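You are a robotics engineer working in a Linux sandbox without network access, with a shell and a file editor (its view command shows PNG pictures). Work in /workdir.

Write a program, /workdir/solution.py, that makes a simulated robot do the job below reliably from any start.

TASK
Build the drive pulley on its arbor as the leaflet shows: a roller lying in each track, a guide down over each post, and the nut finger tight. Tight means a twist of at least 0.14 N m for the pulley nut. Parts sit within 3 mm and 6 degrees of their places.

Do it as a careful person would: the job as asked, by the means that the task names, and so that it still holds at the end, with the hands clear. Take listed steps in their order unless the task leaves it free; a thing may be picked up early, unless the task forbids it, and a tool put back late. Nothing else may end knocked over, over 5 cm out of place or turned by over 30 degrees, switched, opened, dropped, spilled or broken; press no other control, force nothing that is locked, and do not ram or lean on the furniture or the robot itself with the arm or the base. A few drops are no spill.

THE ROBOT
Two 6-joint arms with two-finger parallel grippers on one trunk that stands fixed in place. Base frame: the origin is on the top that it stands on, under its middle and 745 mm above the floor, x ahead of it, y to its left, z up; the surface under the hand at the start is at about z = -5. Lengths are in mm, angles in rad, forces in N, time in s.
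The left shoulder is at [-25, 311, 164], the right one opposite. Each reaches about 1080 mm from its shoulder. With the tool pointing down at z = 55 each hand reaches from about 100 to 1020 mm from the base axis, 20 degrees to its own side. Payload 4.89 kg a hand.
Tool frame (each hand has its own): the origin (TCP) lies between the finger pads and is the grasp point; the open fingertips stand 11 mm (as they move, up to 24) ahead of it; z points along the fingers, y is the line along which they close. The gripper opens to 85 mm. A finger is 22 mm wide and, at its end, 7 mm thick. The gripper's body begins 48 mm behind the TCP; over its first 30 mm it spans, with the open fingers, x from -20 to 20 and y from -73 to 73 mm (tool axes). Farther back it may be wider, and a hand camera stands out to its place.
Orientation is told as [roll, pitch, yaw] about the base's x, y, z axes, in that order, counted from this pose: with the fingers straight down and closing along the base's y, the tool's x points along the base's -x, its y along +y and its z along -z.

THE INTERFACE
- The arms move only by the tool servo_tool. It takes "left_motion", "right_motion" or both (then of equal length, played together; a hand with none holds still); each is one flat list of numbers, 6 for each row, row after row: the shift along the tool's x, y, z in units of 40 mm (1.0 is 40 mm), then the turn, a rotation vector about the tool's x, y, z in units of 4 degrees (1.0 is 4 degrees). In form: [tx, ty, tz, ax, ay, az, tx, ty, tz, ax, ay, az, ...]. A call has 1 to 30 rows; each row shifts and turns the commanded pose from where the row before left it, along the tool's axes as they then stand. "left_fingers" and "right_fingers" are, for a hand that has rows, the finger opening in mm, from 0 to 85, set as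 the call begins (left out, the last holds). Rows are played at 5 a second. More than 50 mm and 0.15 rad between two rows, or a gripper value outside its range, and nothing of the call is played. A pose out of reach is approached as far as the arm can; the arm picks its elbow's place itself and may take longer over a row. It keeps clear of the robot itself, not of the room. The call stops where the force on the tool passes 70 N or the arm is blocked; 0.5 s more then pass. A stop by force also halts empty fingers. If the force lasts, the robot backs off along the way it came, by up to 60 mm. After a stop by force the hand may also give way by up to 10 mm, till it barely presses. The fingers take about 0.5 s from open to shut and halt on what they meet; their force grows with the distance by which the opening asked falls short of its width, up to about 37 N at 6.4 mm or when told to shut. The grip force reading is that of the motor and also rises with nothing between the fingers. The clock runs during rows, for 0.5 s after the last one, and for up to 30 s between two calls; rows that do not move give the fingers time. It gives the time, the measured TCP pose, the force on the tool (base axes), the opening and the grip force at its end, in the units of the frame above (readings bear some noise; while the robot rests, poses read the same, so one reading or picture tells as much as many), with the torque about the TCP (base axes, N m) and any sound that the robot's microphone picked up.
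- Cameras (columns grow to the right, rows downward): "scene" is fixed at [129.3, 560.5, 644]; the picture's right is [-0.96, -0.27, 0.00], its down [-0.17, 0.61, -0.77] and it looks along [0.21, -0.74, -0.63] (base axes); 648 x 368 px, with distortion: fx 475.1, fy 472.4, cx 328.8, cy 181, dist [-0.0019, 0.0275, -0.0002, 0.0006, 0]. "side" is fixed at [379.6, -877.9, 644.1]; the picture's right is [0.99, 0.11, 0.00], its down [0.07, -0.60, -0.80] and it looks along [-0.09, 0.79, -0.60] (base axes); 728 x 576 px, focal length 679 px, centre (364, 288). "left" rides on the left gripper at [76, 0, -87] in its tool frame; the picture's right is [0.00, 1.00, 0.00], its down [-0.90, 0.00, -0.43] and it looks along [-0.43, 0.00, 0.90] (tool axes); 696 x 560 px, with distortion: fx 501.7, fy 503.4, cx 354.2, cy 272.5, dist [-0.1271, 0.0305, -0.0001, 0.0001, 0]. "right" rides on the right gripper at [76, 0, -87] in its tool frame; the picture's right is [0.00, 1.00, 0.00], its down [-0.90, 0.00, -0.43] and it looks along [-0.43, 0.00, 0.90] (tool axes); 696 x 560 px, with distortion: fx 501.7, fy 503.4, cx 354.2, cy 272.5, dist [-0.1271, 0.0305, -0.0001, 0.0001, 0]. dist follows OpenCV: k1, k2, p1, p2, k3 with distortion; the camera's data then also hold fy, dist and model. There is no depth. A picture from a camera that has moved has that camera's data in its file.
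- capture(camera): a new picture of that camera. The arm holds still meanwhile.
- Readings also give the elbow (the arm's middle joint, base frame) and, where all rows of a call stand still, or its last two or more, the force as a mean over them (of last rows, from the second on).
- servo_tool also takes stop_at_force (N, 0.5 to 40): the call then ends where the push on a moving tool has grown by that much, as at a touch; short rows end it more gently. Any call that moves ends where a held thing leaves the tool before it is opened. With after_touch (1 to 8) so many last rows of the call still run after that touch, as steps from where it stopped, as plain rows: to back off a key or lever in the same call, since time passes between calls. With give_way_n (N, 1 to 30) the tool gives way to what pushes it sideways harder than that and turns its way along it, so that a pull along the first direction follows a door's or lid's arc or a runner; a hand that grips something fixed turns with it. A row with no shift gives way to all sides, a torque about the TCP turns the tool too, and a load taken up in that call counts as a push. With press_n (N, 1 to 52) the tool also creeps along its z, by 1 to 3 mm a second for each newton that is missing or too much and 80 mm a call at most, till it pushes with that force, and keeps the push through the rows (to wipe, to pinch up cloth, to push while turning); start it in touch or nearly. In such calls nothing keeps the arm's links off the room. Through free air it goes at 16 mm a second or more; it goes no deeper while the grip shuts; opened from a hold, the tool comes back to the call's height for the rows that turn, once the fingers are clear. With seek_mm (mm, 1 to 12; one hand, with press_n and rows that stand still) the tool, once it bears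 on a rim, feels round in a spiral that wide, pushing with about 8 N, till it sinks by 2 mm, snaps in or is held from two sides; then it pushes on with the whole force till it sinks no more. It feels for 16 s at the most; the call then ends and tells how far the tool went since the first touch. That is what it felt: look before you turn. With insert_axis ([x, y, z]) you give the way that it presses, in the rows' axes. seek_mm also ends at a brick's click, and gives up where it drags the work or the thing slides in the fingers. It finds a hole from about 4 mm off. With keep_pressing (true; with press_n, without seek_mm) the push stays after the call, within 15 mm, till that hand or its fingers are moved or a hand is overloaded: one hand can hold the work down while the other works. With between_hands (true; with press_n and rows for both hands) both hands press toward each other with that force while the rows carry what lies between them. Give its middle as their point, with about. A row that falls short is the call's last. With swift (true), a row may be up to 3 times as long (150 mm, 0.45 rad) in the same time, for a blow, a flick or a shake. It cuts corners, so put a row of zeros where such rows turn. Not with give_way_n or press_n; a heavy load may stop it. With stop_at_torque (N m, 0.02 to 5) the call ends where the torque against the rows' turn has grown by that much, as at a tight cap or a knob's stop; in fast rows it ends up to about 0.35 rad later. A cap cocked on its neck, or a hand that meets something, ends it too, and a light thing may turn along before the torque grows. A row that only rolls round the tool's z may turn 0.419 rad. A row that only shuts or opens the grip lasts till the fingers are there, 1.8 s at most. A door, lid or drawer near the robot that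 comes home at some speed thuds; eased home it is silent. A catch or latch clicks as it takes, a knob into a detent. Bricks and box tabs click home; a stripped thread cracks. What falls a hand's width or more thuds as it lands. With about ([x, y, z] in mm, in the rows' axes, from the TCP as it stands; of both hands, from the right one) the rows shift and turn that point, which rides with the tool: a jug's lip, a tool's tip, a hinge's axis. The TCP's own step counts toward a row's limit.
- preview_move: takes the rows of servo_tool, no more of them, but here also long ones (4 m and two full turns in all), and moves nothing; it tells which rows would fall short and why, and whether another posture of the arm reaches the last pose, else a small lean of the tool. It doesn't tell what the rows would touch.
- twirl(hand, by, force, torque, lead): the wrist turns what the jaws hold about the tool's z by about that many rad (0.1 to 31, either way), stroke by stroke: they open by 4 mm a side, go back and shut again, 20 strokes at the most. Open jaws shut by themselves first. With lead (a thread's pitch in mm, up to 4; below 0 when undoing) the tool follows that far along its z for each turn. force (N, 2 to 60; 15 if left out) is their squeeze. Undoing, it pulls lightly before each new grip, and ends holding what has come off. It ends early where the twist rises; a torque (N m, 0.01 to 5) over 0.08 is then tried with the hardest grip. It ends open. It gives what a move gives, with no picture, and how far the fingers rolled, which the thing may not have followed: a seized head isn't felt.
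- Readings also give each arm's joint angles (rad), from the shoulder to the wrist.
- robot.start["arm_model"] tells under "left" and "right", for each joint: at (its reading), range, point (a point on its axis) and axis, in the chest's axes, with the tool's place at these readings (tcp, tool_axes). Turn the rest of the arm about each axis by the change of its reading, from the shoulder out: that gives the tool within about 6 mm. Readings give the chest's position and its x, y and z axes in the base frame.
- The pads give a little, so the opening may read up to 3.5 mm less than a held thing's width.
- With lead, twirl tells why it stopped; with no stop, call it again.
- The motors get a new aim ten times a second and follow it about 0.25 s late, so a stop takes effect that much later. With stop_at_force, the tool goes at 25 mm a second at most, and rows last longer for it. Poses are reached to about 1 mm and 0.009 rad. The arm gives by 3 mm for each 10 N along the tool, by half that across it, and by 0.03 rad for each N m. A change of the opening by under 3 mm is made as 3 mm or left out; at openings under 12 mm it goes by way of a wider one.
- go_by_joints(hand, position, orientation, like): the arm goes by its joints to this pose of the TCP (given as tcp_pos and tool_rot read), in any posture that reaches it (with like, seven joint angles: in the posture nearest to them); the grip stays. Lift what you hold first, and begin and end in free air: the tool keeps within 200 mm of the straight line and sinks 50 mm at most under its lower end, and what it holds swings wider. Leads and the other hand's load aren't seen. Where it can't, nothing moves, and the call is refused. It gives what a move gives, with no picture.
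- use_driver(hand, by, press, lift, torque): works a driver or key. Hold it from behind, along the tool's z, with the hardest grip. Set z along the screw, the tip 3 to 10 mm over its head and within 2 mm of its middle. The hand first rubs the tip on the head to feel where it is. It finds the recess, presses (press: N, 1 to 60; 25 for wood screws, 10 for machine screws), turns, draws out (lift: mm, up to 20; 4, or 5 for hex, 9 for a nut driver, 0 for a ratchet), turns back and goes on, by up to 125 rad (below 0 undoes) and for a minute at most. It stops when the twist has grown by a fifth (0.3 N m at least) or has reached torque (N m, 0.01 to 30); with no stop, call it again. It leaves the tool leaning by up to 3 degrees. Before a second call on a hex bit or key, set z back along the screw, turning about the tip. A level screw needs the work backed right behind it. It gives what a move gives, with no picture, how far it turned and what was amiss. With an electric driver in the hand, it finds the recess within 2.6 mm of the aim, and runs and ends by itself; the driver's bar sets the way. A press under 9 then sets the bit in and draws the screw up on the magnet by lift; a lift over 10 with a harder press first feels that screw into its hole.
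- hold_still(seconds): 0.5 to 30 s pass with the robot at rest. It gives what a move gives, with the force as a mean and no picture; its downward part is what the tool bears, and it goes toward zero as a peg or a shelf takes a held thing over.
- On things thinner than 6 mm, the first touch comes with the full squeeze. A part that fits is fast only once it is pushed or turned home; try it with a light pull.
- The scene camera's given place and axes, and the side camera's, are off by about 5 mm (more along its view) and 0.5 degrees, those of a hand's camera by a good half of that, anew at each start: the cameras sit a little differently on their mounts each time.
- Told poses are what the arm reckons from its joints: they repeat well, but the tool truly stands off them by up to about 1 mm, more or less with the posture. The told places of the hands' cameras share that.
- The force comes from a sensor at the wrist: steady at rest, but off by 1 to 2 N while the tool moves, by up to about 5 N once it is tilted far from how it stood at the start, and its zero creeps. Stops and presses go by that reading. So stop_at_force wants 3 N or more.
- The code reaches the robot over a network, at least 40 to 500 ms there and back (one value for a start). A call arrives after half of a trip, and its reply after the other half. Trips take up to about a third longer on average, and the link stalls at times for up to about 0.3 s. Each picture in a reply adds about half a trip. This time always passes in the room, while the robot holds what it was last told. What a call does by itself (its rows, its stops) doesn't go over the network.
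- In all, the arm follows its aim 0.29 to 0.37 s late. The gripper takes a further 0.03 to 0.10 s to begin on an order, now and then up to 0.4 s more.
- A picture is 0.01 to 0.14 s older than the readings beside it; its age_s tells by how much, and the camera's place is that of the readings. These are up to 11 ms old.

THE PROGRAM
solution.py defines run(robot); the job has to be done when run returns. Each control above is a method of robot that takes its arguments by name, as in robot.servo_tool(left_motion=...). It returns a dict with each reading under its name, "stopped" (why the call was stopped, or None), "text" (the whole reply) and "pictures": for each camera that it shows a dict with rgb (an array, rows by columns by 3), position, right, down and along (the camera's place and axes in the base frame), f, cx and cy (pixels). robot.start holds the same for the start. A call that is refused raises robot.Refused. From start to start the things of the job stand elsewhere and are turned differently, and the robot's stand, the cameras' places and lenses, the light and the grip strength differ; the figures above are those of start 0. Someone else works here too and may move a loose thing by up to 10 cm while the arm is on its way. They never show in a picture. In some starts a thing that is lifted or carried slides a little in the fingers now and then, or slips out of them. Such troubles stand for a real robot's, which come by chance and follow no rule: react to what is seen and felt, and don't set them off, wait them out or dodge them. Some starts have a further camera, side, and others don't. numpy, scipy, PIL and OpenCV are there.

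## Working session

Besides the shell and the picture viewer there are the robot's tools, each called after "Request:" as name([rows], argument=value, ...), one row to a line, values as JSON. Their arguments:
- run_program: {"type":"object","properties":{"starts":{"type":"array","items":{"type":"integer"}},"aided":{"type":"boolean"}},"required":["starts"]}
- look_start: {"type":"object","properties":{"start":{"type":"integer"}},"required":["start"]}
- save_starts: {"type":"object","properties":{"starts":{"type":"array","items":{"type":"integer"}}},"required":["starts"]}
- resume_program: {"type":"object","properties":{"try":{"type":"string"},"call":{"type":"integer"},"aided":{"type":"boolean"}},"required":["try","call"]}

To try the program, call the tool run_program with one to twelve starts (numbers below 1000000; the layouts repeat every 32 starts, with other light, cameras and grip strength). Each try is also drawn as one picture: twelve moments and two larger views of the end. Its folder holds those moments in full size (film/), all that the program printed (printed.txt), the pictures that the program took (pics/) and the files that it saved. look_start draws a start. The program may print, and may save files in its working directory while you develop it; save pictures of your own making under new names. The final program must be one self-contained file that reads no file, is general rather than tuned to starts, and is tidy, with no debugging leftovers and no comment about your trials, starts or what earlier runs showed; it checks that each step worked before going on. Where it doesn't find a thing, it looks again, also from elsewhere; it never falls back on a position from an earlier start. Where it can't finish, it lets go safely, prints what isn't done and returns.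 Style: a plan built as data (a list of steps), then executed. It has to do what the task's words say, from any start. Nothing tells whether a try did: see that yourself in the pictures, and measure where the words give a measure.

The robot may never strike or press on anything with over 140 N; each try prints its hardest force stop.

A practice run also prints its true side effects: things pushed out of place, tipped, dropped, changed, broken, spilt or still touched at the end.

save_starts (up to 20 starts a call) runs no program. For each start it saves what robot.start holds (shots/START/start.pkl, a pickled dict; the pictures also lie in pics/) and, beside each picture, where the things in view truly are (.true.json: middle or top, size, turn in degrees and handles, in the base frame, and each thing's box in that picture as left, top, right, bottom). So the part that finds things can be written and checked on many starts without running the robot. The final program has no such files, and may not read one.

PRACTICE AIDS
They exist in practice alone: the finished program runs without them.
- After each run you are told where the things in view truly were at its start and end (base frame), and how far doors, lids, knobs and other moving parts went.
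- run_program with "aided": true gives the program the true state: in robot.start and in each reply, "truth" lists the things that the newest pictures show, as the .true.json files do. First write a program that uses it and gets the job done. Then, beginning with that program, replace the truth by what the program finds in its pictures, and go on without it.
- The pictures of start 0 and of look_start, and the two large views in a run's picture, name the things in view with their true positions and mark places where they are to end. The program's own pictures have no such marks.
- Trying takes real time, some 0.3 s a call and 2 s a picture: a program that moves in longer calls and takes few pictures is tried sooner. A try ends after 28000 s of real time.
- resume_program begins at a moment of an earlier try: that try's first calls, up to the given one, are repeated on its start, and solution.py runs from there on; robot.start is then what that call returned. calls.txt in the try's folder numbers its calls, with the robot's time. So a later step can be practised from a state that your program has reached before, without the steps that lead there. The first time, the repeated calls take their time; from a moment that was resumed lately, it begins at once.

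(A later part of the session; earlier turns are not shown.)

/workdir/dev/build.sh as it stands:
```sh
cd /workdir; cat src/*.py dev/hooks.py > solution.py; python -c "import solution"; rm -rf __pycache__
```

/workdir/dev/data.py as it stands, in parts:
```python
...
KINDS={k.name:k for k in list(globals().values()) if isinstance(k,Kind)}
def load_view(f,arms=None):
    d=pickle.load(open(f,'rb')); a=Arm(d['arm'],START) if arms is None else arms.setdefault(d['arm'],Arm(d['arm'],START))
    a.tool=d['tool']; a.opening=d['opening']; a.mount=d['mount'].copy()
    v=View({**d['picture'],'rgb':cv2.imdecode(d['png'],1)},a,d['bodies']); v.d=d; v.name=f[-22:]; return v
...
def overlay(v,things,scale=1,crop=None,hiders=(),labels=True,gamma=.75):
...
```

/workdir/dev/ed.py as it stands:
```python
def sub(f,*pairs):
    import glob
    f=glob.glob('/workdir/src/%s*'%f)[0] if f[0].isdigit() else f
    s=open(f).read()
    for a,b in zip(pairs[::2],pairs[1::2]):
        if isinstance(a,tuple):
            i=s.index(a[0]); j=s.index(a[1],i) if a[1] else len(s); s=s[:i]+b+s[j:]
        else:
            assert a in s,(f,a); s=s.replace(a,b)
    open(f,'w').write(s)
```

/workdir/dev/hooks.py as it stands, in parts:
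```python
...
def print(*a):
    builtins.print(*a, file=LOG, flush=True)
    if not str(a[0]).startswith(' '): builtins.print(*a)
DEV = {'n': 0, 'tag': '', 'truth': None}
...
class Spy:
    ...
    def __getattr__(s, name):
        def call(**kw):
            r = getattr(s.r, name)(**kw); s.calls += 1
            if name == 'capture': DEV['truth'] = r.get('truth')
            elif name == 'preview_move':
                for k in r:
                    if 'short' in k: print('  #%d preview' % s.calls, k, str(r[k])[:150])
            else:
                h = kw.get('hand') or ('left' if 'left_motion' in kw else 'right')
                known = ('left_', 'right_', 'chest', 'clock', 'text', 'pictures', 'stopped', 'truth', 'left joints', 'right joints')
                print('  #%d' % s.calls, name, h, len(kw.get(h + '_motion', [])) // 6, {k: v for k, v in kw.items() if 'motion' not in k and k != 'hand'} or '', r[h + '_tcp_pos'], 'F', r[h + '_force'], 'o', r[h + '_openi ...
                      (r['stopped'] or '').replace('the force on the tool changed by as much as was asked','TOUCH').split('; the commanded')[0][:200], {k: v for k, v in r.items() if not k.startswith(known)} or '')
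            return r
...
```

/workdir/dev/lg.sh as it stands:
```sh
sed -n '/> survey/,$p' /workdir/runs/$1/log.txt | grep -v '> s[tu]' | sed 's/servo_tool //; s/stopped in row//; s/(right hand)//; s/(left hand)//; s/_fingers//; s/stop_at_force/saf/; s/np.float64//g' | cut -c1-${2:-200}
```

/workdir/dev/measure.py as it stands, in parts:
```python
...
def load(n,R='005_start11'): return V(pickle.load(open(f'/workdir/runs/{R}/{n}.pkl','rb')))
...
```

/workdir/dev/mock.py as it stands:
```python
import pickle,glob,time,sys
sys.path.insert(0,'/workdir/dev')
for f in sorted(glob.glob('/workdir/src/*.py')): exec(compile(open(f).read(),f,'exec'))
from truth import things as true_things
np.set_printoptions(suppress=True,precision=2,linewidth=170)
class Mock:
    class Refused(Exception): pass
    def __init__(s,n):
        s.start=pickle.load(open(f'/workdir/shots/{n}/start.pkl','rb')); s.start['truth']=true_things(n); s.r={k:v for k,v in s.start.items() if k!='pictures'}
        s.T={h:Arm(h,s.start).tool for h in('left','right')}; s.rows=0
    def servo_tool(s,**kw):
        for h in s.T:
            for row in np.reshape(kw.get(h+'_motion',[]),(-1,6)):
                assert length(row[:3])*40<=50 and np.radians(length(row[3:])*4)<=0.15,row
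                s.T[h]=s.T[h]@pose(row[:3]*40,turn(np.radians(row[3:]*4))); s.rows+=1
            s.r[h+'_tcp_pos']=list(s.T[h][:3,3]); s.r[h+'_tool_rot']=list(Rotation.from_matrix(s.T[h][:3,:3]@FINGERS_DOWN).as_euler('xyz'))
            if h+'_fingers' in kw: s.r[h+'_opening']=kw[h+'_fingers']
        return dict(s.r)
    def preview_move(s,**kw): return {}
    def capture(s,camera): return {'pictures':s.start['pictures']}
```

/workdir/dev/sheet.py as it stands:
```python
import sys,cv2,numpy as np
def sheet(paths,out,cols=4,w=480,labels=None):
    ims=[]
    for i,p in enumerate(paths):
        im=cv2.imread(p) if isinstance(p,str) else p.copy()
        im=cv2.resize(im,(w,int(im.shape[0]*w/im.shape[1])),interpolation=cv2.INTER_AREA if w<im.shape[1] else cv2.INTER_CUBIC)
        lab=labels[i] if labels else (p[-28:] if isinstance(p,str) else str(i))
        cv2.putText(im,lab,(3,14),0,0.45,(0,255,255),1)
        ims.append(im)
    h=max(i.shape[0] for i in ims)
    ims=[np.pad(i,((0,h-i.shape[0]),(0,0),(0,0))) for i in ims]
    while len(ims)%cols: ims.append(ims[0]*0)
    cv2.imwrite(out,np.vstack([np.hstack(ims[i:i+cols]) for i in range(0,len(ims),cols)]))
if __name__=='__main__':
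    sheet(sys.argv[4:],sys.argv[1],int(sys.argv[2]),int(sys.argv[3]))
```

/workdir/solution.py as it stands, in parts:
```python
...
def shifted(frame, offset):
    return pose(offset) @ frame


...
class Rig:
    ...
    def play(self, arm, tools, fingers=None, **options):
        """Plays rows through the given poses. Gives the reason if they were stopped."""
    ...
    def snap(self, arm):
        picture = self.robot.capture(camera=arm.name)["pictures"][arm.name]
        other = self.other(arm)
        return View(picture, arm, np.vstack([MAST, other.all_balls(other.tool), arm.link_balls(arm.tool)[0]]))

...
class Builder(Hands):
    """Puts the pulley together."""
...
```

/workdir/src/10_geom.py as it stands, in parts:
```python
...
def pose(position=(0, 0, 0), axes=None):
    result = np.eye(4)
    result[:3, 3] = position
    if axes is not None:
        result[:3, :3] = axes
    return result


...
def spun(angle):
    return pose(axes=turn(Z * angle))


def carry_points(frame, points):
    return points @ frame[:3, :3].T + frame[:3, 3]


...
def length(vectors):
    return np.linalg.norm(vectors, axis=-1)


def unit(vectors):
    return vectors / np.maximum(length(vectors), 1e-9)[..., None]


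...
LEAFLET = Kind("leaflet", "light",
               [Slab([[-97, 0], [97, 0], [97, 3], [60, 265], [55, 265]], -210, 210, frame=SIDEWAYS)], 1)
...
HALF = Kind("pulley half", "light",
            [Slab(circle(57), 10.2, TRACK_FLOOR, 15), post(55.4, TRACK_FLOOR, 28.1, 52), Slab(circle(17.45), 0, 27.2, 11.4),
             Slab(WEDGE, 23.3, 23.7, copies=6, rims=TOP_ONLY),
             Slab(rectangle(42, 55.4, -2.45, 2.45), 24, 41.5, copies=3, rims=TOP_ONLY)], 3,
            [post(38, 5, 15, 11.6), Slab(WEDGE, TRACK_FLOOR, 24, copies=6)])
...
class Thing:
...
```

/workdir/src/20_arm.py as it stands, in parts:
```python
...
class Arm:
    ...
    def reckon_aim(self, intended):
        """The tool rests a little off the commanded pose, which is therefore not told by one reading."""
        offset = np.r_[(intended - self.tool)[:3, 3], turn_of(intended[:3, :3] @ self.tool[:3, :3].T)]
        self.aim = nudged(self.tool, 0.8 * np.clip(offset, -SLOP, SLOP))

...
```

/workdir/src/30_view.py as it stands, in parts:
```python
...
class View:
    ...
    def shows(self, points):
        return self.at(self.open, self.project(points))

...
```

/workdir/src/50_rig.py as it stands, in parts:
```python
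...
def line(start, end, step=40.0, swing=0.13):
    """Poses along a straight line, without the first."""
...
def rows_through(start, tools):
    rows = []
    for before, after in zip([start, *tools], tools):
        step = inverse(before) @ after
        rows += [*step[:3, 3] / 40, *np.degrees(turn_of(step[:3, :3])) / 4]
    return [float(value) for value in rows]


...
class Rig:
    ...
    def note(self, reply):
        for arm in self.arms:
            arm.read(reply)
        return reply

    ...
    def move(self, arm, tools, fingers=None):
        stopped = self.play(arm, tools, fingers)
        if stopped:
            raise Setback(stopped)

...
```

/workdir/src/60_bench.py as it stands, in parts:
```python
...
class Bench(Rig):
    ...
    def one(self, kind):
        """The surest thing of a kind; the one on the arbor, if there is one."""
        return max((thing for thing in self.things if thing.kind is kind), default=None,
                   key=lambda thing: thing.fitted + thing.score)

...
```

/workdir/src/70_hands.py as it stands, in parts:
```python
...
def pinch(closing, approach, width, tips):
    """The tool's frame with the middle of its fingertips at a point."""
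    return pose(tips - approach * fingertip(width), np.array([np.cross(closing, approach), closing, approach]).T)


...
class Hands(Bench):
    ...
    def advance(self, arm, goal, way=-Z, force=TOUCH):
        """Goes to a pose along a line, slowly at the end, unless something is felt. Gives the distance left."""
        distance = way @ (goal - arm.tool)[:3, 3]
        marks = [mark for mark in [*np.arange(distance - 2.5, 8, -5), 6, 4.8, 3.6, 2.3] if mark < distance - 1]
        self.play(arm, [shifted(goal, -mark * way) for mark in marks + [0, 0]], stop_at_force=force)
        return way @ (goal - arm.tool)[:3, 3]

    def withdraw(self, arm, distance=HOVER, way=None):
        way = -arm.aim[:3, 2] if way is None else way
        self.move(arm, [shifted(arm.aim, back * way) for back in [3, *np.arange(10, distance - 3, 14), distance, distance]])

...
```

```bash
cd /workdir && sh dev/lg.sh 016_start2 250 | sed -n '/steel bush ===/,/pulley half ===/p'; cat > dev/vw.py <<'E'
from data import *
# vw.py run radius px n n n ... : crops round the arbor (or TCP with radius<0), with the program's belief drawn in
r=sys.argv[1]; R=float(sys.argv[2]); px=int(sys.argv[3]); ims=[]; L=[]
for n in sys.argv[4:]:
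    rr=r
    if ':' in n: rr,n=n.split(':'); rr=r.split('_')[0]+'_start'+rr
    v=load_view('/workdir/runs/%s/v%03d.pkl'%(rr,int(n)))
    th=[Thing(KINDS[k],F,0,f) for k,F,f in v.d['things']]
    if v.d['load']: th.append(Thing(KINDS[v.d['load'][0]],v.tool@v.d['load'][1]))
    c=th[0].place+60*Z if R>0 else carry_points(v.tool,Z*(75 if v.d['tag']=='reach_for' else 25))
    th=[t for t in th if t.kind is not LEAFLET and v.shows(t.place+Z*5) or length(t.place-c)<100]
    ims.append(overlay(v,th,1.5,crop=(c,abs(R),px) if R else None,hiders=th,labels=not R)); L.append(rr[4:]+' '+n+' '+v.d['tag'])
sheet(ims,'/tmp/a.png',min(len(ims),1500//px),px,L)
E
cd dev; python vw.py 016_start2 75 500 35 36 37
```

```text
 > mount cpu 2.4 steel bush ==============================
  #126 right 9 {'right': 85.0} [198.3, 76.2, 139.2] F [0.6, 0.2, -0.5] o 85.2 t 208.6  
  view 33 right mount eye [182.  50. 252.]
  #129 right 7 {'right': 49.0} [185.6, 81.4, 85.1] F [0.2, -0.3, -1.1] o 49.2 t 212.1  
  view 34 right reach_for eye [184.  62. 200.]
 > reach_for cpu 0.4 pulley half [184.66  49.59  -0.3 ] moved [-0.17  0.02  0.04] [-0.   0.  -0.1] foot 1.5 ('right', (0.1), 49, None)
  #132 right 3 {'right': 49.0} [185.6, 71.2, 68.3] F [0.6, 0.4, -0.6] o 49.2 t 214.3  
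  #133 right 10 {'saf': 5.0} [184.7, 56.3, 42.4] F [0.1, 0.0, -0.8] o 49.2 t 217.2  
  #134 right 3 {'right': 28.0} [184.7, 56.4, 42.4] F [-0.1, -0.2, -1.1] o 34.8 t 218.9  
  view 35 right take eye [183.  37. 158.]
  #136 right 4  [184.9, 56.0, 72.5] F [0.4, -0.4, -4.7] o 34.8 t 220.8  
 > take cpu 0.0
  #138 right 12  [372.9, -52.7, 154.7] F [0.4, 0.6, -3.2] o 34.8 t 224.4  
  view 36 right measure_hold eye [357. -64. 270.]
 > measure_hold cpu 0.1 [0.22 0.08 0.13] [-0.1  0.   0.1]
 > measure_stack cpu 0.0 arbor [0.36 0.32 0.  ] 0.0
  #140 right 1  [372.9, -52.2, 152.6] F [1.0, 0.3, -3.2] o 34.8 t 225.7  
  #141 right 6 {'saf': 5.0} [373.2, -52.9, 143.4] F [0.8, 0.4, -3.2] o 34.8 t 227.8  
  #142 right 6 {'saf': 5.0} [373.0, -52.6, 134.9] F [1.2, 0.6, -2.7] o 34.8 t 229.8  
  #143 right 9 {'saf': 5.0} [373.3, -53.1, 114.4] F [1.1, 0.7, -2.6] o 34.8 t 232.5  
  #144 right 6 {'saf': 5.0} [372.8, -52.6, 106.3] F [1.0, 0.3, -0.9] o 34.8 t 234.6  
  #145 right 11 {'saf': 5.0} [372.5, -52.8, 105.8] F [1.4, 0.9, -3.6] o 34.8 t 235.8  3 : TOUCH 
 > lower cpu 0.0 off goal [-0.98 -0.38 30.91]
  #146 right 3 {'right': 44.8} [372.6, -52.7, 106.3] F [1.3, 0.7, 0.6] o 45.3 t 237.4  
  #147 right 9  [372.8, -52.5, 189.3] F [1.3, 0.1, -0.2] o 45.3 t 240.1  
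  view 37 right mount eye [357. -63. 305.]
 > mount cpu 1.5 pulley half ==============================
```

View /tmp/a.png

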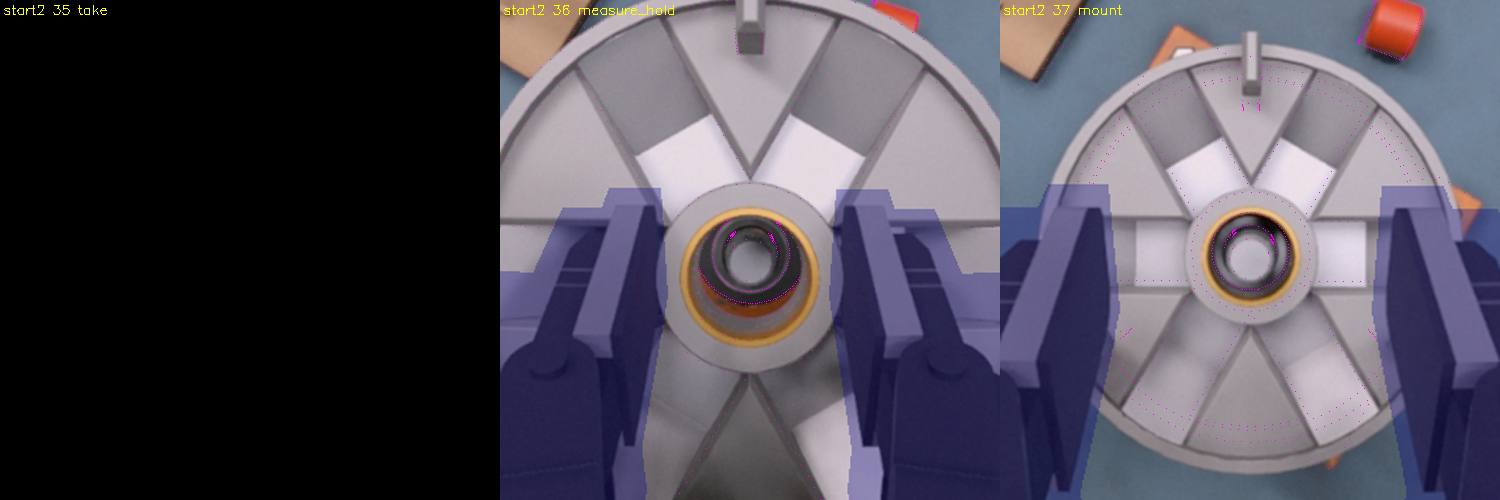

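```bash
cd /workdir/dev && cat > exp_head.py <<'E'

def begin(robot):
    robot.start = {**pickle.load(open('/workdir/shots/2/start.pkl','rb')), **robot.start}
    b = Builder(robot); return b, b.arms[0]
def truth(b, arm, *names):
    b.snap(arm)
    for t in DEV['truth']:
        if any(n in t['name'] for n in names): print('   truth', t['name'], t['centre'], t['yaw'], t['tilt'], t['foot_top_z'])
E
cat > exp.sh <<'E'
cd /workdir; cat src/*.py dev/hooks.py dev/exp_head.py dev/exp.py > solution.py; python -c "import solution"; rm -rf __pycache__
E
sed -i "s/'F', r\[h + '_force'\], /'F', r[h + '_force'], *(['T', r[h + '_ft_torque']] if DEV.get('T') else []), /" hooks.py
cat > exp.py <<'E'
def run(robot):
    DEV['T']=1
    b, arm = begin(robot)
    truth(b, arm, 'half', 'bush')
    g = arm.aim
    for dz in (-3,-6,-8,-10,-12,-14,-16):
        b.play(arm, [shifted(g, dz*Z)]*3)
        truth(b, arm, 'half')
    b.play(arm,[arm.aim]*3,press_n=20,insert_axis=(-arm.aim[2,:3]).tolist())
    truth(b, arm, 'half')
E
sh exp.sh; python - <<'E'
import pickle
for n in (36,37,41,42,47):
    d=pickle.load(open('/workdir/runs/016_start2/v%03d.pkl'%n,'rb'))
    print(n,[(t['name'],t['centre'],t['tilt'],t['foot_top_z']) for t in d['truth'] if t['name'] in('pulley half','steel bush','black spacer ring')])
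E
```

```text
36 [('black spacer ring', [368.0, -57.0, 30.0], 0, [29.0, 32.0]), ('steel bush', [368.0, -57.0, 49.0], 0, [32.0, 66.0]), ('pulley half', [367.0, -57.0, 132.0], 0, [111.0, 154.0])]
37 [('black spacer ring', [368.0, -57.0, 30.0], 0, [29.0, 32.0]), ('steel bush', [368.0, -57.0, 49.0], 0, [32.0, 66.0]), ('pulley half', [367.0, -57.0, 83.0], 0, [61.0, 106.0])]
41 [('black spacer ring', [368.0, -57.0, 30.0], 0, [29.0, 32.0]), ('steel bush', [368.0, -57.0, 49.0], 0, [32.0, 66.0]), ('pulley half', [367.0, -57.0, 83.0], 0, [61.0, 106.0])]
42 [('black spacer ring', [368.0, -57.0, 30.0], 0, [29.0, 32.0]), ('steel bush', [368.0, -57.0, 49.0], 0, [32.0, 66.0]), ('pulley half', [372.0, -57.0, 80.0], 13, [41.0, 119.0])]
47 [('black spacer ring', [368.0, -57.0, 30.0], 0, [29.0, 32.0]), ('steel bush', [368.0, -57.0, 49.0], 0, [32.0, 66.0]), ('pulley half', [371.0, -55.0, 79.0], 12, [45.0, 113.0])]
```

Request:
resume_program(try="016_start2", call=143, aided=true)

```text
start 2: the program ran to its end; ended at 247 s after 17 calls; force stops 0; side effects: va pulley is still touched; picture: runs/017_start2/film.png
truly, at the start (base frame, mm): black spacer ring middle [449.0, -179.0, 18.0], turned -82.0 degrees; steel bush middle [405.0, -288.0, 16.0], turned -146.0 degrees; pulley half middle [185.0, 49.0, 20.0], turned -1.0 degrees; ramp plate middle [422.0, 116.0, 5.0], turned -83.0 degrees; pulley washer middle [456.0, -228.0, 18.0], turned -82.0 degrees; roller weight middle [274.0, -64.0, 9.0], turned -70.0 degrees; roller weight middle [539.0, -103.0, 9.0], turned 21.0 degrees; roller weight middle [225.0, -64.0, 9.0], turned 4.0 degrees; roller weight middle [163.0, -65.0, 9.0], turned 126.0 degrees; roller weight middle [463.0, -84.0, 9.0],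 turned 71.0 degrees; roller weight middle [164.0, -225.0, 9.0], turned -90.0 degrees; nylon guide middle [522.0, 92.0, 7.0], turned 74.0 degrees; nylon guide middle [330.0, 42.0, 7.0], turned -158.0 degrees; nylon guide middle [418.0, -446.0, 7.0], turned -166.0 degrees; pulley nut middle [296.0, 201.0, 5.0], turned 136.0 degrees; leaflet middle [691.0, 22.0, 132.0], turned -78.0 degrees
truly, at the end (base frame, mm): black spacer ring middle [368.0, -57.0, 30.0], turned 163.0 degrees; steel bush middle [368.0, -57.0, 49.0], turned -110.0 degrees; pulley half middle [369.0, -57.0, 81.0], turned -53.0 degrees; ramp plate middle [422.0, 116.0, 5.0], turned -83.0 degrees; pulley washer middle [456.0, -228.0, 18.0], turned -82.0 degrees; roller weight middle [274.0, -64.0, 9.0], turned -70.0 degrees; roller weight middle [539.0, -103.0, 9.0], turned 21.0 degrees; roller weight middle [225.0, -64.0, 9.0], turned 4.0 degrees; roller weight middle [163.0, -65.0, 9.0], turned 126.0 degrees; roller weight middle [463.0, -84.0, 9.0], turned 71.0 degrees; roller weight middle [164.0, -225.0, 9.0], turned -90.0 degrees; nylon guide middle [522.0, 92.0, 7.0], turned 74.0 degrees; nylon guide middle [330.0, 42.0, 7.0], turned -158.0 degrees; nylon guide middle [418.0, -446.0, 7.0], turned -166.0 degrees; pulley nut middle [296.0, 201.0, 5.0], turned 136.0 degrees; ring board middle [457.0, -238.0, 8.0], turned -82.0 degrees
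```

```bash
cd /workdir; cat $(ls -d runs/* | tail -1)/log.txt | grep -v view | cut -c1-250
```

```text
   truth steel bush [368.0, -57.0, 49.0] -110.0 0 [32.0, 66.0]
   truth pulley half [368.0, -58.0, 92.0] -53.0 0 [70.0, 114.0]
  #2 servo_tool right 3  [373.4, -52.5, 111.3] F [1.1, 0.3, -2.4] T [0.05, 0.03, -0.01] o 34.8 t 234.2  
   truth pulley half [368.0, -57.0, 89.0] -53.0 0 [67.0, 111.0]
  #4 servo_tool right 3  [372.9, -52.7, 108.3] F [0.9, 0.2, -2.6] T [-0.01, 0.08, 0.0] o 34.8 t 236.0  
   truth pulley half [368.0, -57.0, 86.0] -53.0 0 [64.0, 108.0]
  #6 servo_tool right 3  [373.0, -52.6, 108.3] F [0.5, 0.0, 3.4] T [-0.05, 0.11, 0.0] o 34.8 t 237.7  
   truth pulley half [368.0, -57.0, 86.0] -53.0 1 [64.0, 108.0]
  #8 servo_tool right 3  [373.5, -52.3, 106.0] F [0.5, 0.0, 6.0] T [-0.01, 0.09, -0.02] o 34.8 t 239.5  
   truth pulley half [368.0, -57.0, 84.0] -53.0 1 [62.0, 106.0]
  #10 servo_tool right 3  [374.0, -52.2, 105.4] F [-0.4, -0.8, 14.4] T [-0.03, 0.16, -0.02] o 34.8 t 241.2  
   truth pulley half [369.0, -57.0, 83.0] -53.0 2 [59.0, 107.0]
  #12 servo_tool right 3  [374.2, -51.9, 103.1] F [-0.1, 0.4, 18.1] T [0.0, 0.19, -0.05] o 34.8 t 243.1  
   truth pulley half [369.0, -57.0, 81.0] -53.0 3 [57.0, 105.0]
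  #14 servo_tool right 3  [374.0, -52.0, 100.1] F [1.7, 1.5, 22.6] T [-0.09, 0.22, -0.02] o 34.8 t 244.8  
   truth pulley half [369.0, -57.0, 81.0] -53.0 2 [57.0, 105.0]
  #16 servo_tool right 3 {'press_n': 20, 'insert_axis': [-0.5249020235088477, 0.0025534841355621934, 0.8511588250350732]} [373.9, -52.1, 100.1] F [3.4, 2.7, 14.8] T [-0.03, 0.14, -0.02] o 34.8 t 246.5  
   truth pulley half [369.0, -57.0, 81.0] -53.0 2 [57.0, 105.0]
```

```bash
cd /workdir; ls view runs/004_start0 runs/004_start0/pics runs/006_start0 | head -60; cat runs/017_start2/printed.txt | head; ls runs/017_start2 runs/017_start2/film
```

```text
runs/004_start0:
arbor.pkl
arbor2.pkl
calls.txt
film
film.png
guide.pkl
half.pkl
half2.pkl
pics
plate.pkl
plate2.pkl
printed.txt
snap008.pkl
snap009.pkl
snap010.pkl
snap011.pkl
snap012.pkl
snap013.pkl
solution.py

runs/004_start0/pics:
000_left.json
000_left.png
000_right.json
000_right.png
000_scene.json
000_scene.png
000_side.json
000_side.png
004_left.json
004_left.png
007_left.json
007_left.png
011_left.json
011_left.png
014_left.json
014_left.png
019_left.json
019_left.png
021_left.json
021_left.png
026_left.json
026_left.png
030_left.json
030_left.png
032_left.json
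032_left.png
034_left.json
034_left.png
037_left.json
037_left.png
039_left.json
039_left.png
041_left.json
041_left.png

runs/006_start0:
calls.txt
film
runs/017_start2:
calls.txt
film
film.png
log.txt
pics
printed.txt
solution.py
v001.pkl
v002.pkl
v003.pkl
v004.pkl
v005.pkl
v006.pkl
v007.pkl
v008.pkl
v009.pkl

runs/017_start2/film:
00_0s.png
01_18s.png
02_33s.png
03_55s.png
04_68s.png
05_89s.png
06_102s.png
07_144s.png
08_160s.png
09_188s.png
10_212s.png
11_247s.png
```

```bash
cd /workdir; python dev/sheet.py /tmp/a.png 3 600 runs/004_start0/pics/0{30,32,34,37,39,41}_left.png
```

```text
(no output)
```

View /tmp/a.png

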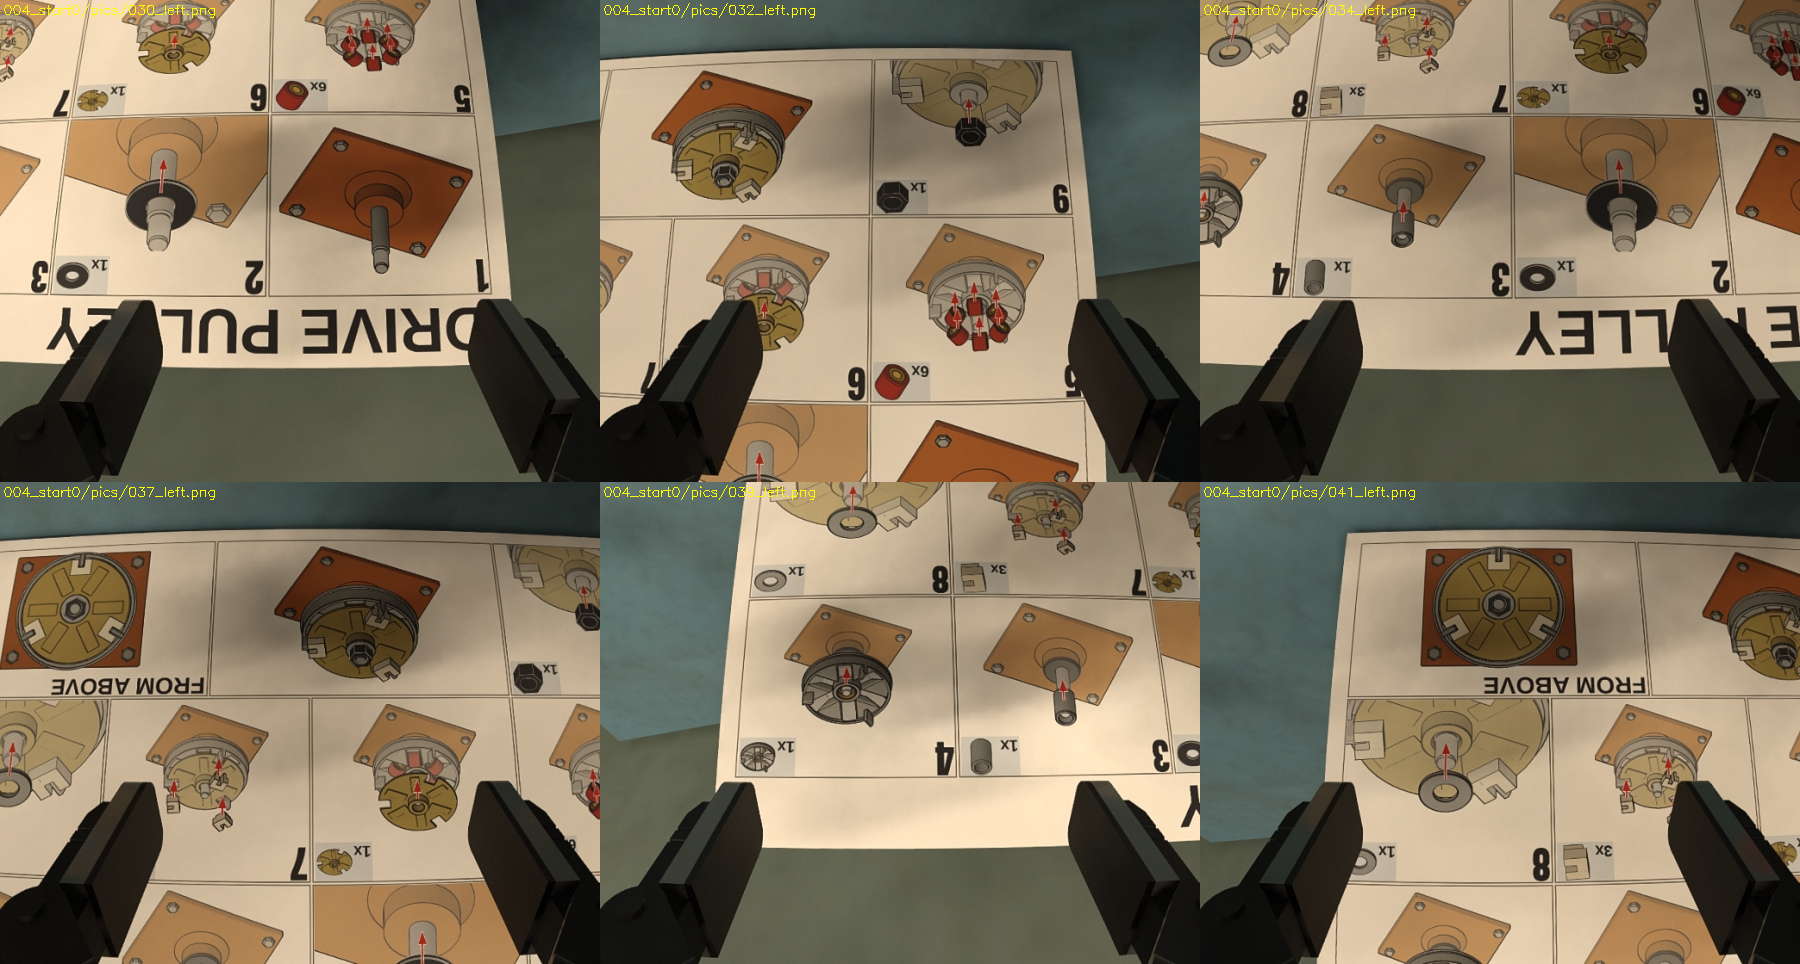

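```bash
cd /workdir/dev && cat > exp.py <<'E'
def run(robot):
    DEV['T']=1
    b, arm = begin(robot)
    g = arm.aim
    for off in ([0,0],[1,0],[-1,0],[0,1],[0,-1]):
        print(' off',off)
        h=shifted(g,np.r_[off,0])
        b.play(arm,[shifted(h,3*Z),h,h])
        b.play(arm,[shifted(h,-k*Z) for k in (2,4,6,8,10,12,12,12)])
        truth(b, arm, 'half')
        b.play(arm,[shifted(h,-6*Z),h,h])
    c=np.array([367.7,-57.3,0])
    def tw(a,dz): return pose(c+dz*Z)@spun(a)@pose(-c)@g
    b.play(arm,[shifted(g,3*Z),g,g])
    b.play(arm,[tw(0.03*k,-k*1.5) for k in (1,2,3,4,5,6,7,8,9,10,10,10)])
    truth(b, arm, 'half','bush')
    b.play(arm,[tw(0.3-0.03*k,-15-k*1.5) for k in (1,2,3,4,5,6,7,8,9,10,10,10)],stop_at_force=30)
    truth(b, arm, 'half','bush')
E
sh exp.sh
```

```text
(no output)
```

Request:
resume_program(try="016_start2", call=143, aided=true)

```text
start 2: the program ran to its end; ended at 269 s after 25 calls; force stops 0; side effects: va pulley is still touched; picture: runs/018_start2/film.png
truly, at the start (base frame, mm): black spacer ring middle [449.0, -179.0, 18.0], turned -82.0 degrees; steel bush middle [405.0, -288.0, 16.0], turned -146.0 degrees; pulley half middle [185.0, 49.0, 20.0], turned -1.0 degrees; ramp plate middle [422.0, 116.0, 5.0], turned -83.0 degrees; pulley washer middle [456.0, -228.0, 18.0], turned -82.0 degrees; roller weight middle [274.0, -64.0, 9.0], turned -70.0 degrees; roller weight middle [539.0, -103.0, 9.0], turned 21.0 degrees; roller weight middle [225.0, -64.0, 9.0], turned 4.0 degrees; roller weight middle [163.0, -65.0, 9.0], turned 126.0 degrees; roller weight middle [463.0, -84.0, 9.0], turned 71.0 degrees; roller weight middle [164.0, -225.0, 9.0], turned -90.0 degrees; nylon guide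 middle [522.0, 92.0, 7.0], turned 74.0 degrees; nylon guide middle [330.0, 42.0, 7.0], turned -158.0 degrees; nylon guide middle [418.0, -446.0, 7.0], turned -166.0 degrees; pulley nut middle [296.0, 201.0, 5.0], turned 136.0 degrees; leaflet middle [691.0, 22.0, 132.0], turned -78.0 degrees
truly, at the end (base frame, mm): black spacer ring middle [368.0, -57.0, 30.0], turned 163.0 degrees; steel bush middle [368.0, -57.0, 49.0], turned -95.0 degrees; pulley half middle [369.0, -57.0, 70.0], turned -50.0 degrees; ramp plate middle [422.0, 116.0, 5.0], turned -83.0 degrees; pulley washer middle [456.0, -228.0, 18.0], turned -82.0 degrees; roller weight middle [274.0, -64.0, 9.0], turned -70.0 degrees; roller weight middle [539.0, -103.0, 9.0], turned 21.0 degrees; roller weight middle [225.0, -64.0, 9.0], turned 4.0 degrees; roller weight middle [163.0, -65.0, 9.0], turned 126.0 degrees; roller weight middle [463.0, -84.0, 9.0], turned 71.0 degrees; roller weight middle [164.0, -225.0, 9.0], turned -90.0 degrees; nylon guide middle [522.0, 92.0, 7.0], turned 74.0 degrees; nylon guide middle [330.0, 42.0, 7.0], turned -158.0 degrees; nylon guide middle [418.0, -446.0, 7.0], turned -166.0 degrees; pulley nut middle [296.0, 201.0, 5.0], turned 136.0 degrees; ring board middle [457.0, -238.0, 8.0], turned -82.0 degrees
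```

```bash
cd /workdir; cat $(ls -d runs/* | tail -1)/log.txt | grep -v view | cut -c1-250
```

```text
 off [0, 0]
  #1 servo_tool right 3  [373.1, -52.5, 114.5] F [1.0, 0.3, -2.9] T [0.02, 0.04, -0.02] o 34.8 t 234.0  
  #2 servo_tool right 8  [373.3, -52.6, 105.8] F [0.0, -0.4, 8.2] T [-0.04, 0.12, 0.0] o 34.8 t 236.4  
   truth pulley half [368.0, -57.0, 84.0] -53.0 0 [61.0, 106.0]
  #4 servo_tool right 3  [373.1, -52.8, 111.9] F [1.4, 0.4, -4.4] T [-0.03, 0.14, -0.03] o 34.8 t 238.2  
 off [1, 0]
  #5 servo_tool right 3  [373.7, -52.8, 114.1] F [-1.1, 2.4, -3.0] T [0.04, 0.21, -0.06] o 34.8 t 239.6  
  #6 servo_tool right 8  [374.0, -52.4, 105.7] F [-3.4, 2.0, 9.3] T [-0.06, 0.27, -0.01] o 34.8 t 242.1  
   truth pulley half [368.0, -57.0, 84.0] -53.0 0 [61.0, 106.0]
  #8 servo_tool right 3  [373.8, -52.7, 110.5] F [-1.3, 2.7, -5.3] T [0.06, 0.19, -0.05] o 34.8 t 243.8  
 off [-1, 0]
  #9 servo_tool right 3  [372.5, -52.9, 115.4] F [3.0, 1.9, -2.5] T [0.06, 0.07, -0.03] o 34.8 t 245.2  
  #10 servo_tool right 8  [373.0, -52.6, 105.9] F [2.1, 1.2, 6.2] T [-0.08, 0.19, -0.01] o 34.8 t 247.7  
   truth pulley half [368.0, -57.0, 84.0] -53.0 0 [61.0, 106.0]
  #12 servo_tool right 3  [372.4, -53.4, 111.2] F [1.9, 0.6, -4.3] T [0.04, 0.04, -0.02] o 34.8 t 249.4  
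 off [0, 1]
  #13 servo_tool right 3  [372.8, -52.3, 114.4] F [1.0, -0.9, -3.7] T [-0.17, 0.08, 0.01] o 34.8 t 250.9  
  #14 servo_tool right 8  [372.7, -52.0, 105.7] F [0.1, -1.0, 6.8] T [-0.04, 0.11, -0.02] o 34.8 t 253.4  
   truth pulley half [367.0, -57.0, 83.0] -53.0 1 [61.0, 106.0]
  #16 servo_tool right 3  [372.4, -52.3, 111.7] F [1.2, 0.5, -3.8] T [-0.03, 0.08, -0.02] o 34.8 t 255.1  
 off [0, -1]
  #17 servo_tool right 3  [373.2, -53.3, 114.8] F [-0.3, 4.7, -2.9] T [0.05, 0.1, 0.0] o 34.8 t 256.6  
  #18 servo_tool right 8  [373.2, -53.4, 105.9] F [-1.5, 5.0, 8.1] T [-0.01, 0.2, 0.01] o 34.8 t 259.0  
   truth pulley half [368.0, -58.0, 84.0] -53.0 2 [60.0, 107.0]
  #20 servo_tool right 3  [372.6, -53.6, 110.1] F [-0.1, 5.3, -5.9] T [0.17, 0.14, -0.06] o 34.8 t 260.8  
  #21 servo_tool right 3  [372.5, -53.3, 115.0] F [0.9, 2.1, -3.2] T [0.03, 0.04, 0.0] o 34.8 t 262.2  
  #22 servo_tool right 12  [371.7, -51.2, 104.9] F [-1.0, -0.8, 13.3] T [-0.13, 0.2, -0.04] o 34.8 t 265.5  
   truth steel bush [368.0, -57.0, 49.0] -94.0 0 [32.0, 66.0]
   truth pulley half [368.0, -58.0, 83.0] -36.0 1 [60.0, 106.0]
  #24 servo_tool right 12 {'stop_at_force': 30} [374.2, -52.3, 89.4] F [-3.7, -0.6, 26.9] T [-0.11, 0.36, 0.02] o 34.8 t 269.1  
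   truth steel bush [368.0, -57.0, 49.0] -95.0 0 [32.0, 66.0]
   truth pulley half [369.0, -57.0, 70.0] -50.0 1 [48.0, 92.0]
```

```bash
cd /workdir/dev && cat > exp.py <<'E'
def run(robot):
    DEV['T']=1
    b, arm = begin(robot)
    y=arm.tool[:3,1]*[1,1,0]
    g=pinch(unit(y),-Z,27,np.array([367.7,-57.2,89+25]))
    b.play(arm,line(arm.tool,g,10,0.08)+[g],27)
    b.advance(arm,shifted(g,-32*Z))
    truth(b, arm, 'half')
    g=arm.tool
    for k in range(1,15):
        s=b.play(arm,[shifted(g,-(3*k-1.5)*Z)]+[shifted(g,-3*k*Z)]*3)
        truth(b, arm, 'half')
        if s or arm.force[2]>50: break
    b.withdraw(arm,60)
    truth(b, arm, 'half','bush')
E
sh exp.sh; python - <<'E'
import pickle
for n in range(1,8):
    d=pickle.load(open('/workdir/runs/018_start2/v%03d.pkl'%n,'rb'))
    print(n,[(t['name'],t['centre'],t['yaw']) for t in d['truth'] if t['name'] in('pulley half','steel bush')])
E
```

```text
1 [('steel bush', [368.0, -57.0, 49.0], -110.0), ('pulley half', [368.0, -57.0, 84.0], -53.0)]
2 [('steel bush', [368.0, -57.0, 49.0], -110.0), ('pulley half', [368.0, -57.0, 84.0], -53.0)]
3 [('steel bush', [368.0, -57.0, 49.0], -110.0), ('pulley half', [368.0, -57.0, 84.0], -53.0)]
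4 [('steel bush', [368.0, -57.0, 49.0], -110.0), ('pulley half', [367.0, -57.0, 83.0], -53.0)]
5 [('steel bush', [368.0, -57.0, 49.0], -110.0), ('pulley half', [368.0, -58.0, 84.0], -53.0)]
6 [('steel bush', [368.0, -57.0, 49.0], -94.0), ('pulley half', [368.0, -58.0, 83.0], -36.0)]
7 [('steel bush', [368.0, -57.0, 49.0], -95.0), ('pulley half', [369.0, -57.0, 70.0], -50.0)]
```

Request:
resume_program(try="016_start2", call=147, aided=true)

```text
start 2: the program ran to its end; ended at 269 s after 27 calls; force stops 0; side effects: none; picture: runs/019_start2/film.png
truly, at the start (base frame, mm): black spacer ring middle [449.0, -179.0, 18.0], turned -82.0 degrees; steel bush middle [405.0, -288.0, 16.0], turned -146.0 degrees; pulley half middle [185.0, 49.0, 20.0], turned -1.0 degrees; ramp plate middle [422.0, 116.0, 5.0], turned -83.0 degrees; pulley washer middle [456.0, -228.0, 18.0], turned -82.0 degrees; roller weight middle [274.0, -64.0, 9.0], turned -70.0 degrees; roller weight middle [539.0, -103.0, 9.0], turned 21.0 degrees; roller weight middle [225.0, -64.0, 9.0], turned 4.0 degrees; roller weight middle [163.0, -65.0, 9.0], turned 126.0 degrees; roller weight middle [463.0, -84.0, 9.0], turned 71.0 degrees; roller weight middle [164.0, -225.0, 9.0], turned -90.0 degrees; nylon guide middle [522.0, 92.0, 7.0], turned 74.0 degrees; nylon guide middle [330.0, 42.0, 7.0], turned -158.0 degrees; nylon guide middle [418.0, -446.0, 7.0], turned -166.0 degrees; pulley nut middle [296.0, 201.0, 5.0], turned 136.0 degrees; leaflet middle [691.0, 22.0, 132.0], turned -78.0 degrees
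truly, at the end (base frame, mm): black spacer ring middle [368.0, -57.0, 30.0], turned 163.0 degrees; steel bush middle [368.0, -57.0, 49.0], turned -110.0 degrees; pulley half middle [368.0, -57.0, 53.0], turned -53.0 degrees; ramp plate middle [422.0, 116.0, 5.0], turned -83.0 degrees; pulley washer middle [456.0, -228.0, 18.0], turned -82.0 degrees; roller weight middle [274.0, -64.0, 9.0], turned -70.0 degrees; roller weight middle [539.0, -103.0, 9.0], turned 21.0 degrees; roller weight middle [225.0, -64.0, 9.0], turned 4.0 degrees; roller weight middle [163.0, -65.0, 9.0], turned 126.0 degrees; roller weight middle [463.0, -84.0, 9.0], turned 71.0 degrees; roller weight middle [164.0, -225.0, 9.0], turned -90.0 degrees; nylon guide middle [522.0, 92.0, 7.0], turned 74.0 degrees; nylon guide middle [330.0, 42.0, 7.0], turned -158.0 degrees; nylon guide middle [418.0, -446.0, 7.0], turned -166.0 degrees; pulley nut middle [296.0, 201.0, 5.0], turned 136.0 degrees; ring board middle [457.0, -238.0, 8.0], turned -82.0 degrees
```

```bash
cd /workdir; cat $(ls -d runs/* | tail -1)/log.txt | grep -v view | cut -c1-200
```

```text
  #1 servo_tool right 8 {'right_fingers': 27.0} [368.1, -57.0, 138.6] F [-0.1, 0.0, 0.0] T [0.01, 0.0, 0.01] o 27.3 t 242.5  
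  #2 servo_tool right 11 {'stop_at_force': 5.0} [368.1, -56.9, 112.3] F [-0.6, -0.3, 0.5] T [0.03, -0.03, 0.02] o 27.3 t 245.0 stopped in row 9 (right hand): TOUCH 
   truth pulley half [368.0, -57.0, 83.0] -53.0 0 [61.0, 105.0]
  #4 servo_tool right 4  [368.1, -56.8, 112.2] F [-1.3, -0.7, 4.7] T [-0.03, 0.02, 0.01] o 27.3 t 247.0  
   truth pulley half [368.0, -57.0, 83.0] -53.0 0 [61.0, 105.0]
  #6 servo_tool right 4  [368.7, -56.6, 110.5] F [-2.4, -1.5, 13.7] T [-0.08, 0.08, 0.01] o 27.6 t 248.9  
   truth pulley half [368.0, -57.0, 82.0] -53.0 1 [59.0, 104.0]
  #8 servo_tool right 4  [368.6, -56.9, 107.7] F [-2.3, -2.7, 24.4] T [-0.11, 0.09, 0.01] o 27.9 t 250.8  
   truth pulley half [368.0, -57.0, 79.0] -53.0 1 [56.0, 101.0]
  #10 servo_tool right 4  [368.6, -56.9, 102.3] F [-2.0, -2.3, 26.0] T [-0.2, 0.04, 0.02] o 25.2 t 252.8  
   truth pulley half [368.0, -57.0, 73.0] -53.0 0 [52.0, 95.0]
  #12 servo_tool right 4  [368.5, -56.5, 97.4] F [-2.5, -1.3, 26.4] T [-0.13, 0.08, 0.02] o 25.2 t 254.7  
   truth pulley half [368.0, -57.0, 68.0] -53.0 0 [46.0, 90.0]
  #14 servo_tool right 4  [368.8, -56.7, 94.5] F [-2.5, -1.8, 26.0] T [-0.11, -0.01, 0.01] o 25.2 t 256.6  
   truth pulley half [368.0, -57.0, 65.0] -53.0 0 [43.0, 87.0]
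  #16 servo_tool right 4  [368.6, -56.6, 91.4] F [-2.6, -2.0, 26.3] T [-0.14, 0.05, 0.01] o 25.2 t 258.6  
   truth pulley half [368.0, -57.0, 62.0] -53.0 0 [40.0, 84.0]
  #18 servo_tool right 4  [368.8, -56.7, 89.0] F [-3.2, -2.8, 26.9] T [-0.09, 0.06, 0.02] o 25.2 t 260.5  
   truth pulley half [368.0, -57.0, 60.0] -53.0 0 [38.0, 82.0]
  #20 servo_tool right 4  [368.9, -56.6, 86.0] F [-2.7, -3.1, 27.1] T [-0.15, 0.09, 0.02] o 25.2 t 262.4  
   truth pulley half [368.0, -57.0, 57.0] -53.0 0 [35.0, 79.0]
  #22 servo_tool right 4  [368.7, -56.5, 82.4] F [-2.5, -2.5, 26.3] T [-0.15, 0.02, 0.02] o 25.2 t 264.4  
   truth pulley half [368.0, -57.0, 53.0] -53.0 0 [32.0, 75.0]
  #24 servo_tool right 4  [368.8, -56.6, 82.3] F [-0.2, -0.4, 1.4] T [0.0, -0.07, 0.02] o 24.3 t 266.6 stopped in row 3 (right hand): the held thing left the tool 
   truth pulley half [368.0, -57.0, 53.0] -53.0 0 [32.0, 75.0]
  #26 servo_tool right 7  [368.6, -56.8, 141.9] F [-0.5, -0.3, -0.9] T [0.04, -0.06, 0.0] o 27.3 t 269.1  
   truth steel bush [368.0, -57.0, 49.0] -110.0 0 [32.0, 66.0]
   truth pulley half [368.0, -57.0, 53.0] -53.0 0 [32.0, 75.0]
```

```bash
cd /workdir/dev
python - <<'E'
from ed import sub
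sub('80','''    def lower(''','''    def press_home(self, kind):
        arm, part = self.active, self.one(kind)
        tool = pinch(unit(arm.tool[:3, 1] * [1, 1, 0]), -Z, 28, part.place + 27.2 * Z)
        above = shifted(tool, 50 * Z)
        self.move(arm, line(arm.tool, above, 10, 0.08) + [above], 28)
        self.advance(arm, tool)
        for force in (35, 52, 52):
            self.play(arm, [arm.aim] * 3, press_n=force)
            if arm.tool[2, 3] < tool[2, 3] + 1:
                break
        self.withdraw(arm, 60)
        self.snap(arm)

    def lower(''','''    *[(f"lay a roller''','''    ("press the pulley half home", Builder.press_home, HALF),
    *[(f"lay a roller''')
E
sh build.sh
```

```text
(no output)
```

Request:
run_program(starts=[2], aided=true)

```text
start 2: the program ran to its end; ended at 259 s after 155 calls; force stops 0; side effects: none; picture: runs/020_start2/film.png
truly, at the start (base frame, mm): black spacer ring middle [449.0, -179.0, 18.0], turned -82.0 degrees; steel bush middle [405.0, -288.0, 16.0], turned -146.0 degrees; pulley half middle [185.0, 49.0, 20.0], turned -1.0 degrees; ramp plate middle [422.0, 116.0, 5.0], turned -83.0 degrees; pulley washer middle [456.0, -228.0, 18.0], turned -82.0 degrees; roller weight middle [274.0, -64.0, 9.0], turned -70.0 degrees; roller weight middle [539.0, -103.0, 9.0], turned 21.0 degrees; roller weight middle [225.0, -64.0, 9.0], turned 4.0 degrees; roller weight middle [163.0, -65.0, 9.0], turned 126.0 degrees; roller weight middle [463.0, -84.0, 9.0], turned 71.0 degrees; roller weight middle [164.0, -225.0, 9.0], turned -90.0 degrees; nylon guide middle [522.0, 92.0, 7.0], turned 74.0 degrees; nylon guide middle [330.0, 42.0, 7.0], turned -158.0 degrees; nylon guide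 middle [418.0, -446.0, 7.0], turned -166.0 degrees; pulley nut middle [296.0, 201.0, 5.0], turned 136.0 degrees; leaflet middle [691.0, 22.0, 132.0], turned -78.0 degrees
truly, at the end (base frame, mm): black spacer ring middle [368.0, -57.0, 30.0], turned 165.0 degrees; steel bush middle [368.0, -57.0, 49.0], turned -108.0 degrees; pulley half middle [368.0, -57.0, 53.0], turned -54.0 degrees; ramp plate middle [422.0, 116.0, 5.0], turned -83.0 degrees; pulley washer middle [456.0, -228.0, 18.0], turned -82.0 degrees; roller weight middle [274.0, -64.0, 9.0], turned -70.0 degrees; roller weight middle [539.0, -103.0, 9.0], turned 21.0 degrees; roller weight middle [225.0, -64.0, 9.0], turned 4.0 degrees; roller weight middle [163.0, -65.0, 9.0], turned 126.0 degrees; roller weight middle [463.0, -84.0, 9.0], turned 71.0 degrees; roller weight middle [164.0, -225.0, 9.0], turned -90.0 degrees; nylon guide middle [522.0, 92.0, 7.0], turned 74.0 degrees; nylon guide middle [330.0, 42.0, 7.0], turned -158.0 degrees; nylon guide middle [418.0, -446.0, 7.0], turned -166.0 degrees; pulley nut middle [296.0, 201.0, 5.0], turned 136.0 degrees; ring board middle [457.0, -238.0, 8.0], turned -82.0 degrees
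Could not press the pulley half home: stopped in row 5 (right hand): the held thing left the tool; the commanded pose is now the measured one.
cpu 33 views 37 calls 155
```

```bash
cd /workdir; R=$(ls runs | tail -1); sh dev/lg.sh $R 190 | sed -n '/pulley half ===/,$p' | awk '/> take/{p=1} /> mount/{print;p=0;next} NR<8||p' | grep -v 'view\|> take' | head -150
```

```text
 > mount cpu 1.5 pulley half ==============================
  #150 right 8 {'right': 28.0} [367.5, -56.0, 133.9] F [-0.5, 0.5, -0.4] o 27.9 t 250.2  
  #151 right 15 {'saf': 5.0} [367.9, -55.9, 111.6] F [-0.2, 0.6, 0.0] o 27.9 t 252.3  7 : TOUCH 
  #152 right 3 {'press_n': 35} [368.2, -55.9, 107.4] F [-3.3, -3.3, 23.8] o 25.5 t 254.5  
  #153 right 3 {'press_n': 52} [368.6, -55.9, 95.1] F [-4.0, -2.0, 26.4] o 25.5 t 255.9  
  #154 right 3 {'press_n': 52} [368.5, -55.6, 82.1] F [-5.7, -2.1, 29.7] o 25.5 t 257.4  
  #155 right 7  [367.7, -56.7, 108.4] F [-0.4, 0.2, -0.9] o 27.9 t 258.9  5 : the held thing left the tool 
```

```bash
cd /workdir/dev && python - <<'E'
from ed import sub
sub('80','''(35, 52, 52):
            self.play(arm, [arm.aim] * 3,''','''(38, 52, 52):
            self.play(arm, [arm.aim] * 15,''')
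sub('50',('        for first in range(0, len(tools), 30):','    def move'),'''        while len(tools):
            batch, tools = list(tools[:30]), list(tools[30:])
            options[arm.name + "_motion"] = rows_through(arm.aim, batch)
            stopped = self.note(self.robot.servo_tool(**options))["stopped"]
            arm.reckon_aim(arm.tool if stopped else batch[-1])
            if stopped and "left the tool" in stopped and not arm.load:    # bent fingertips only sprang back
                tools = batch[np.argmin([np.linalg.norm(tool - arm.tool) for tool in batch]):] + tools
            elif stopped or length(arm.tool[:3, 3] - batch[-1][:3, 3]) > 9:
                return stopped or "the arm fell short"
        return None

''')
E
sh build.sh; cat > pl.sh <<'E'
# placing phases only
sh /workdir/dev/lg.sh $1 ${3:-190} | sed -n "/${2:-.}/,\$p" | awk '/> take/{p=1} /> mount|^!/{print;p=0;next} p' | grep -v 'view\|> take'
E
```

```text
(no output)
```

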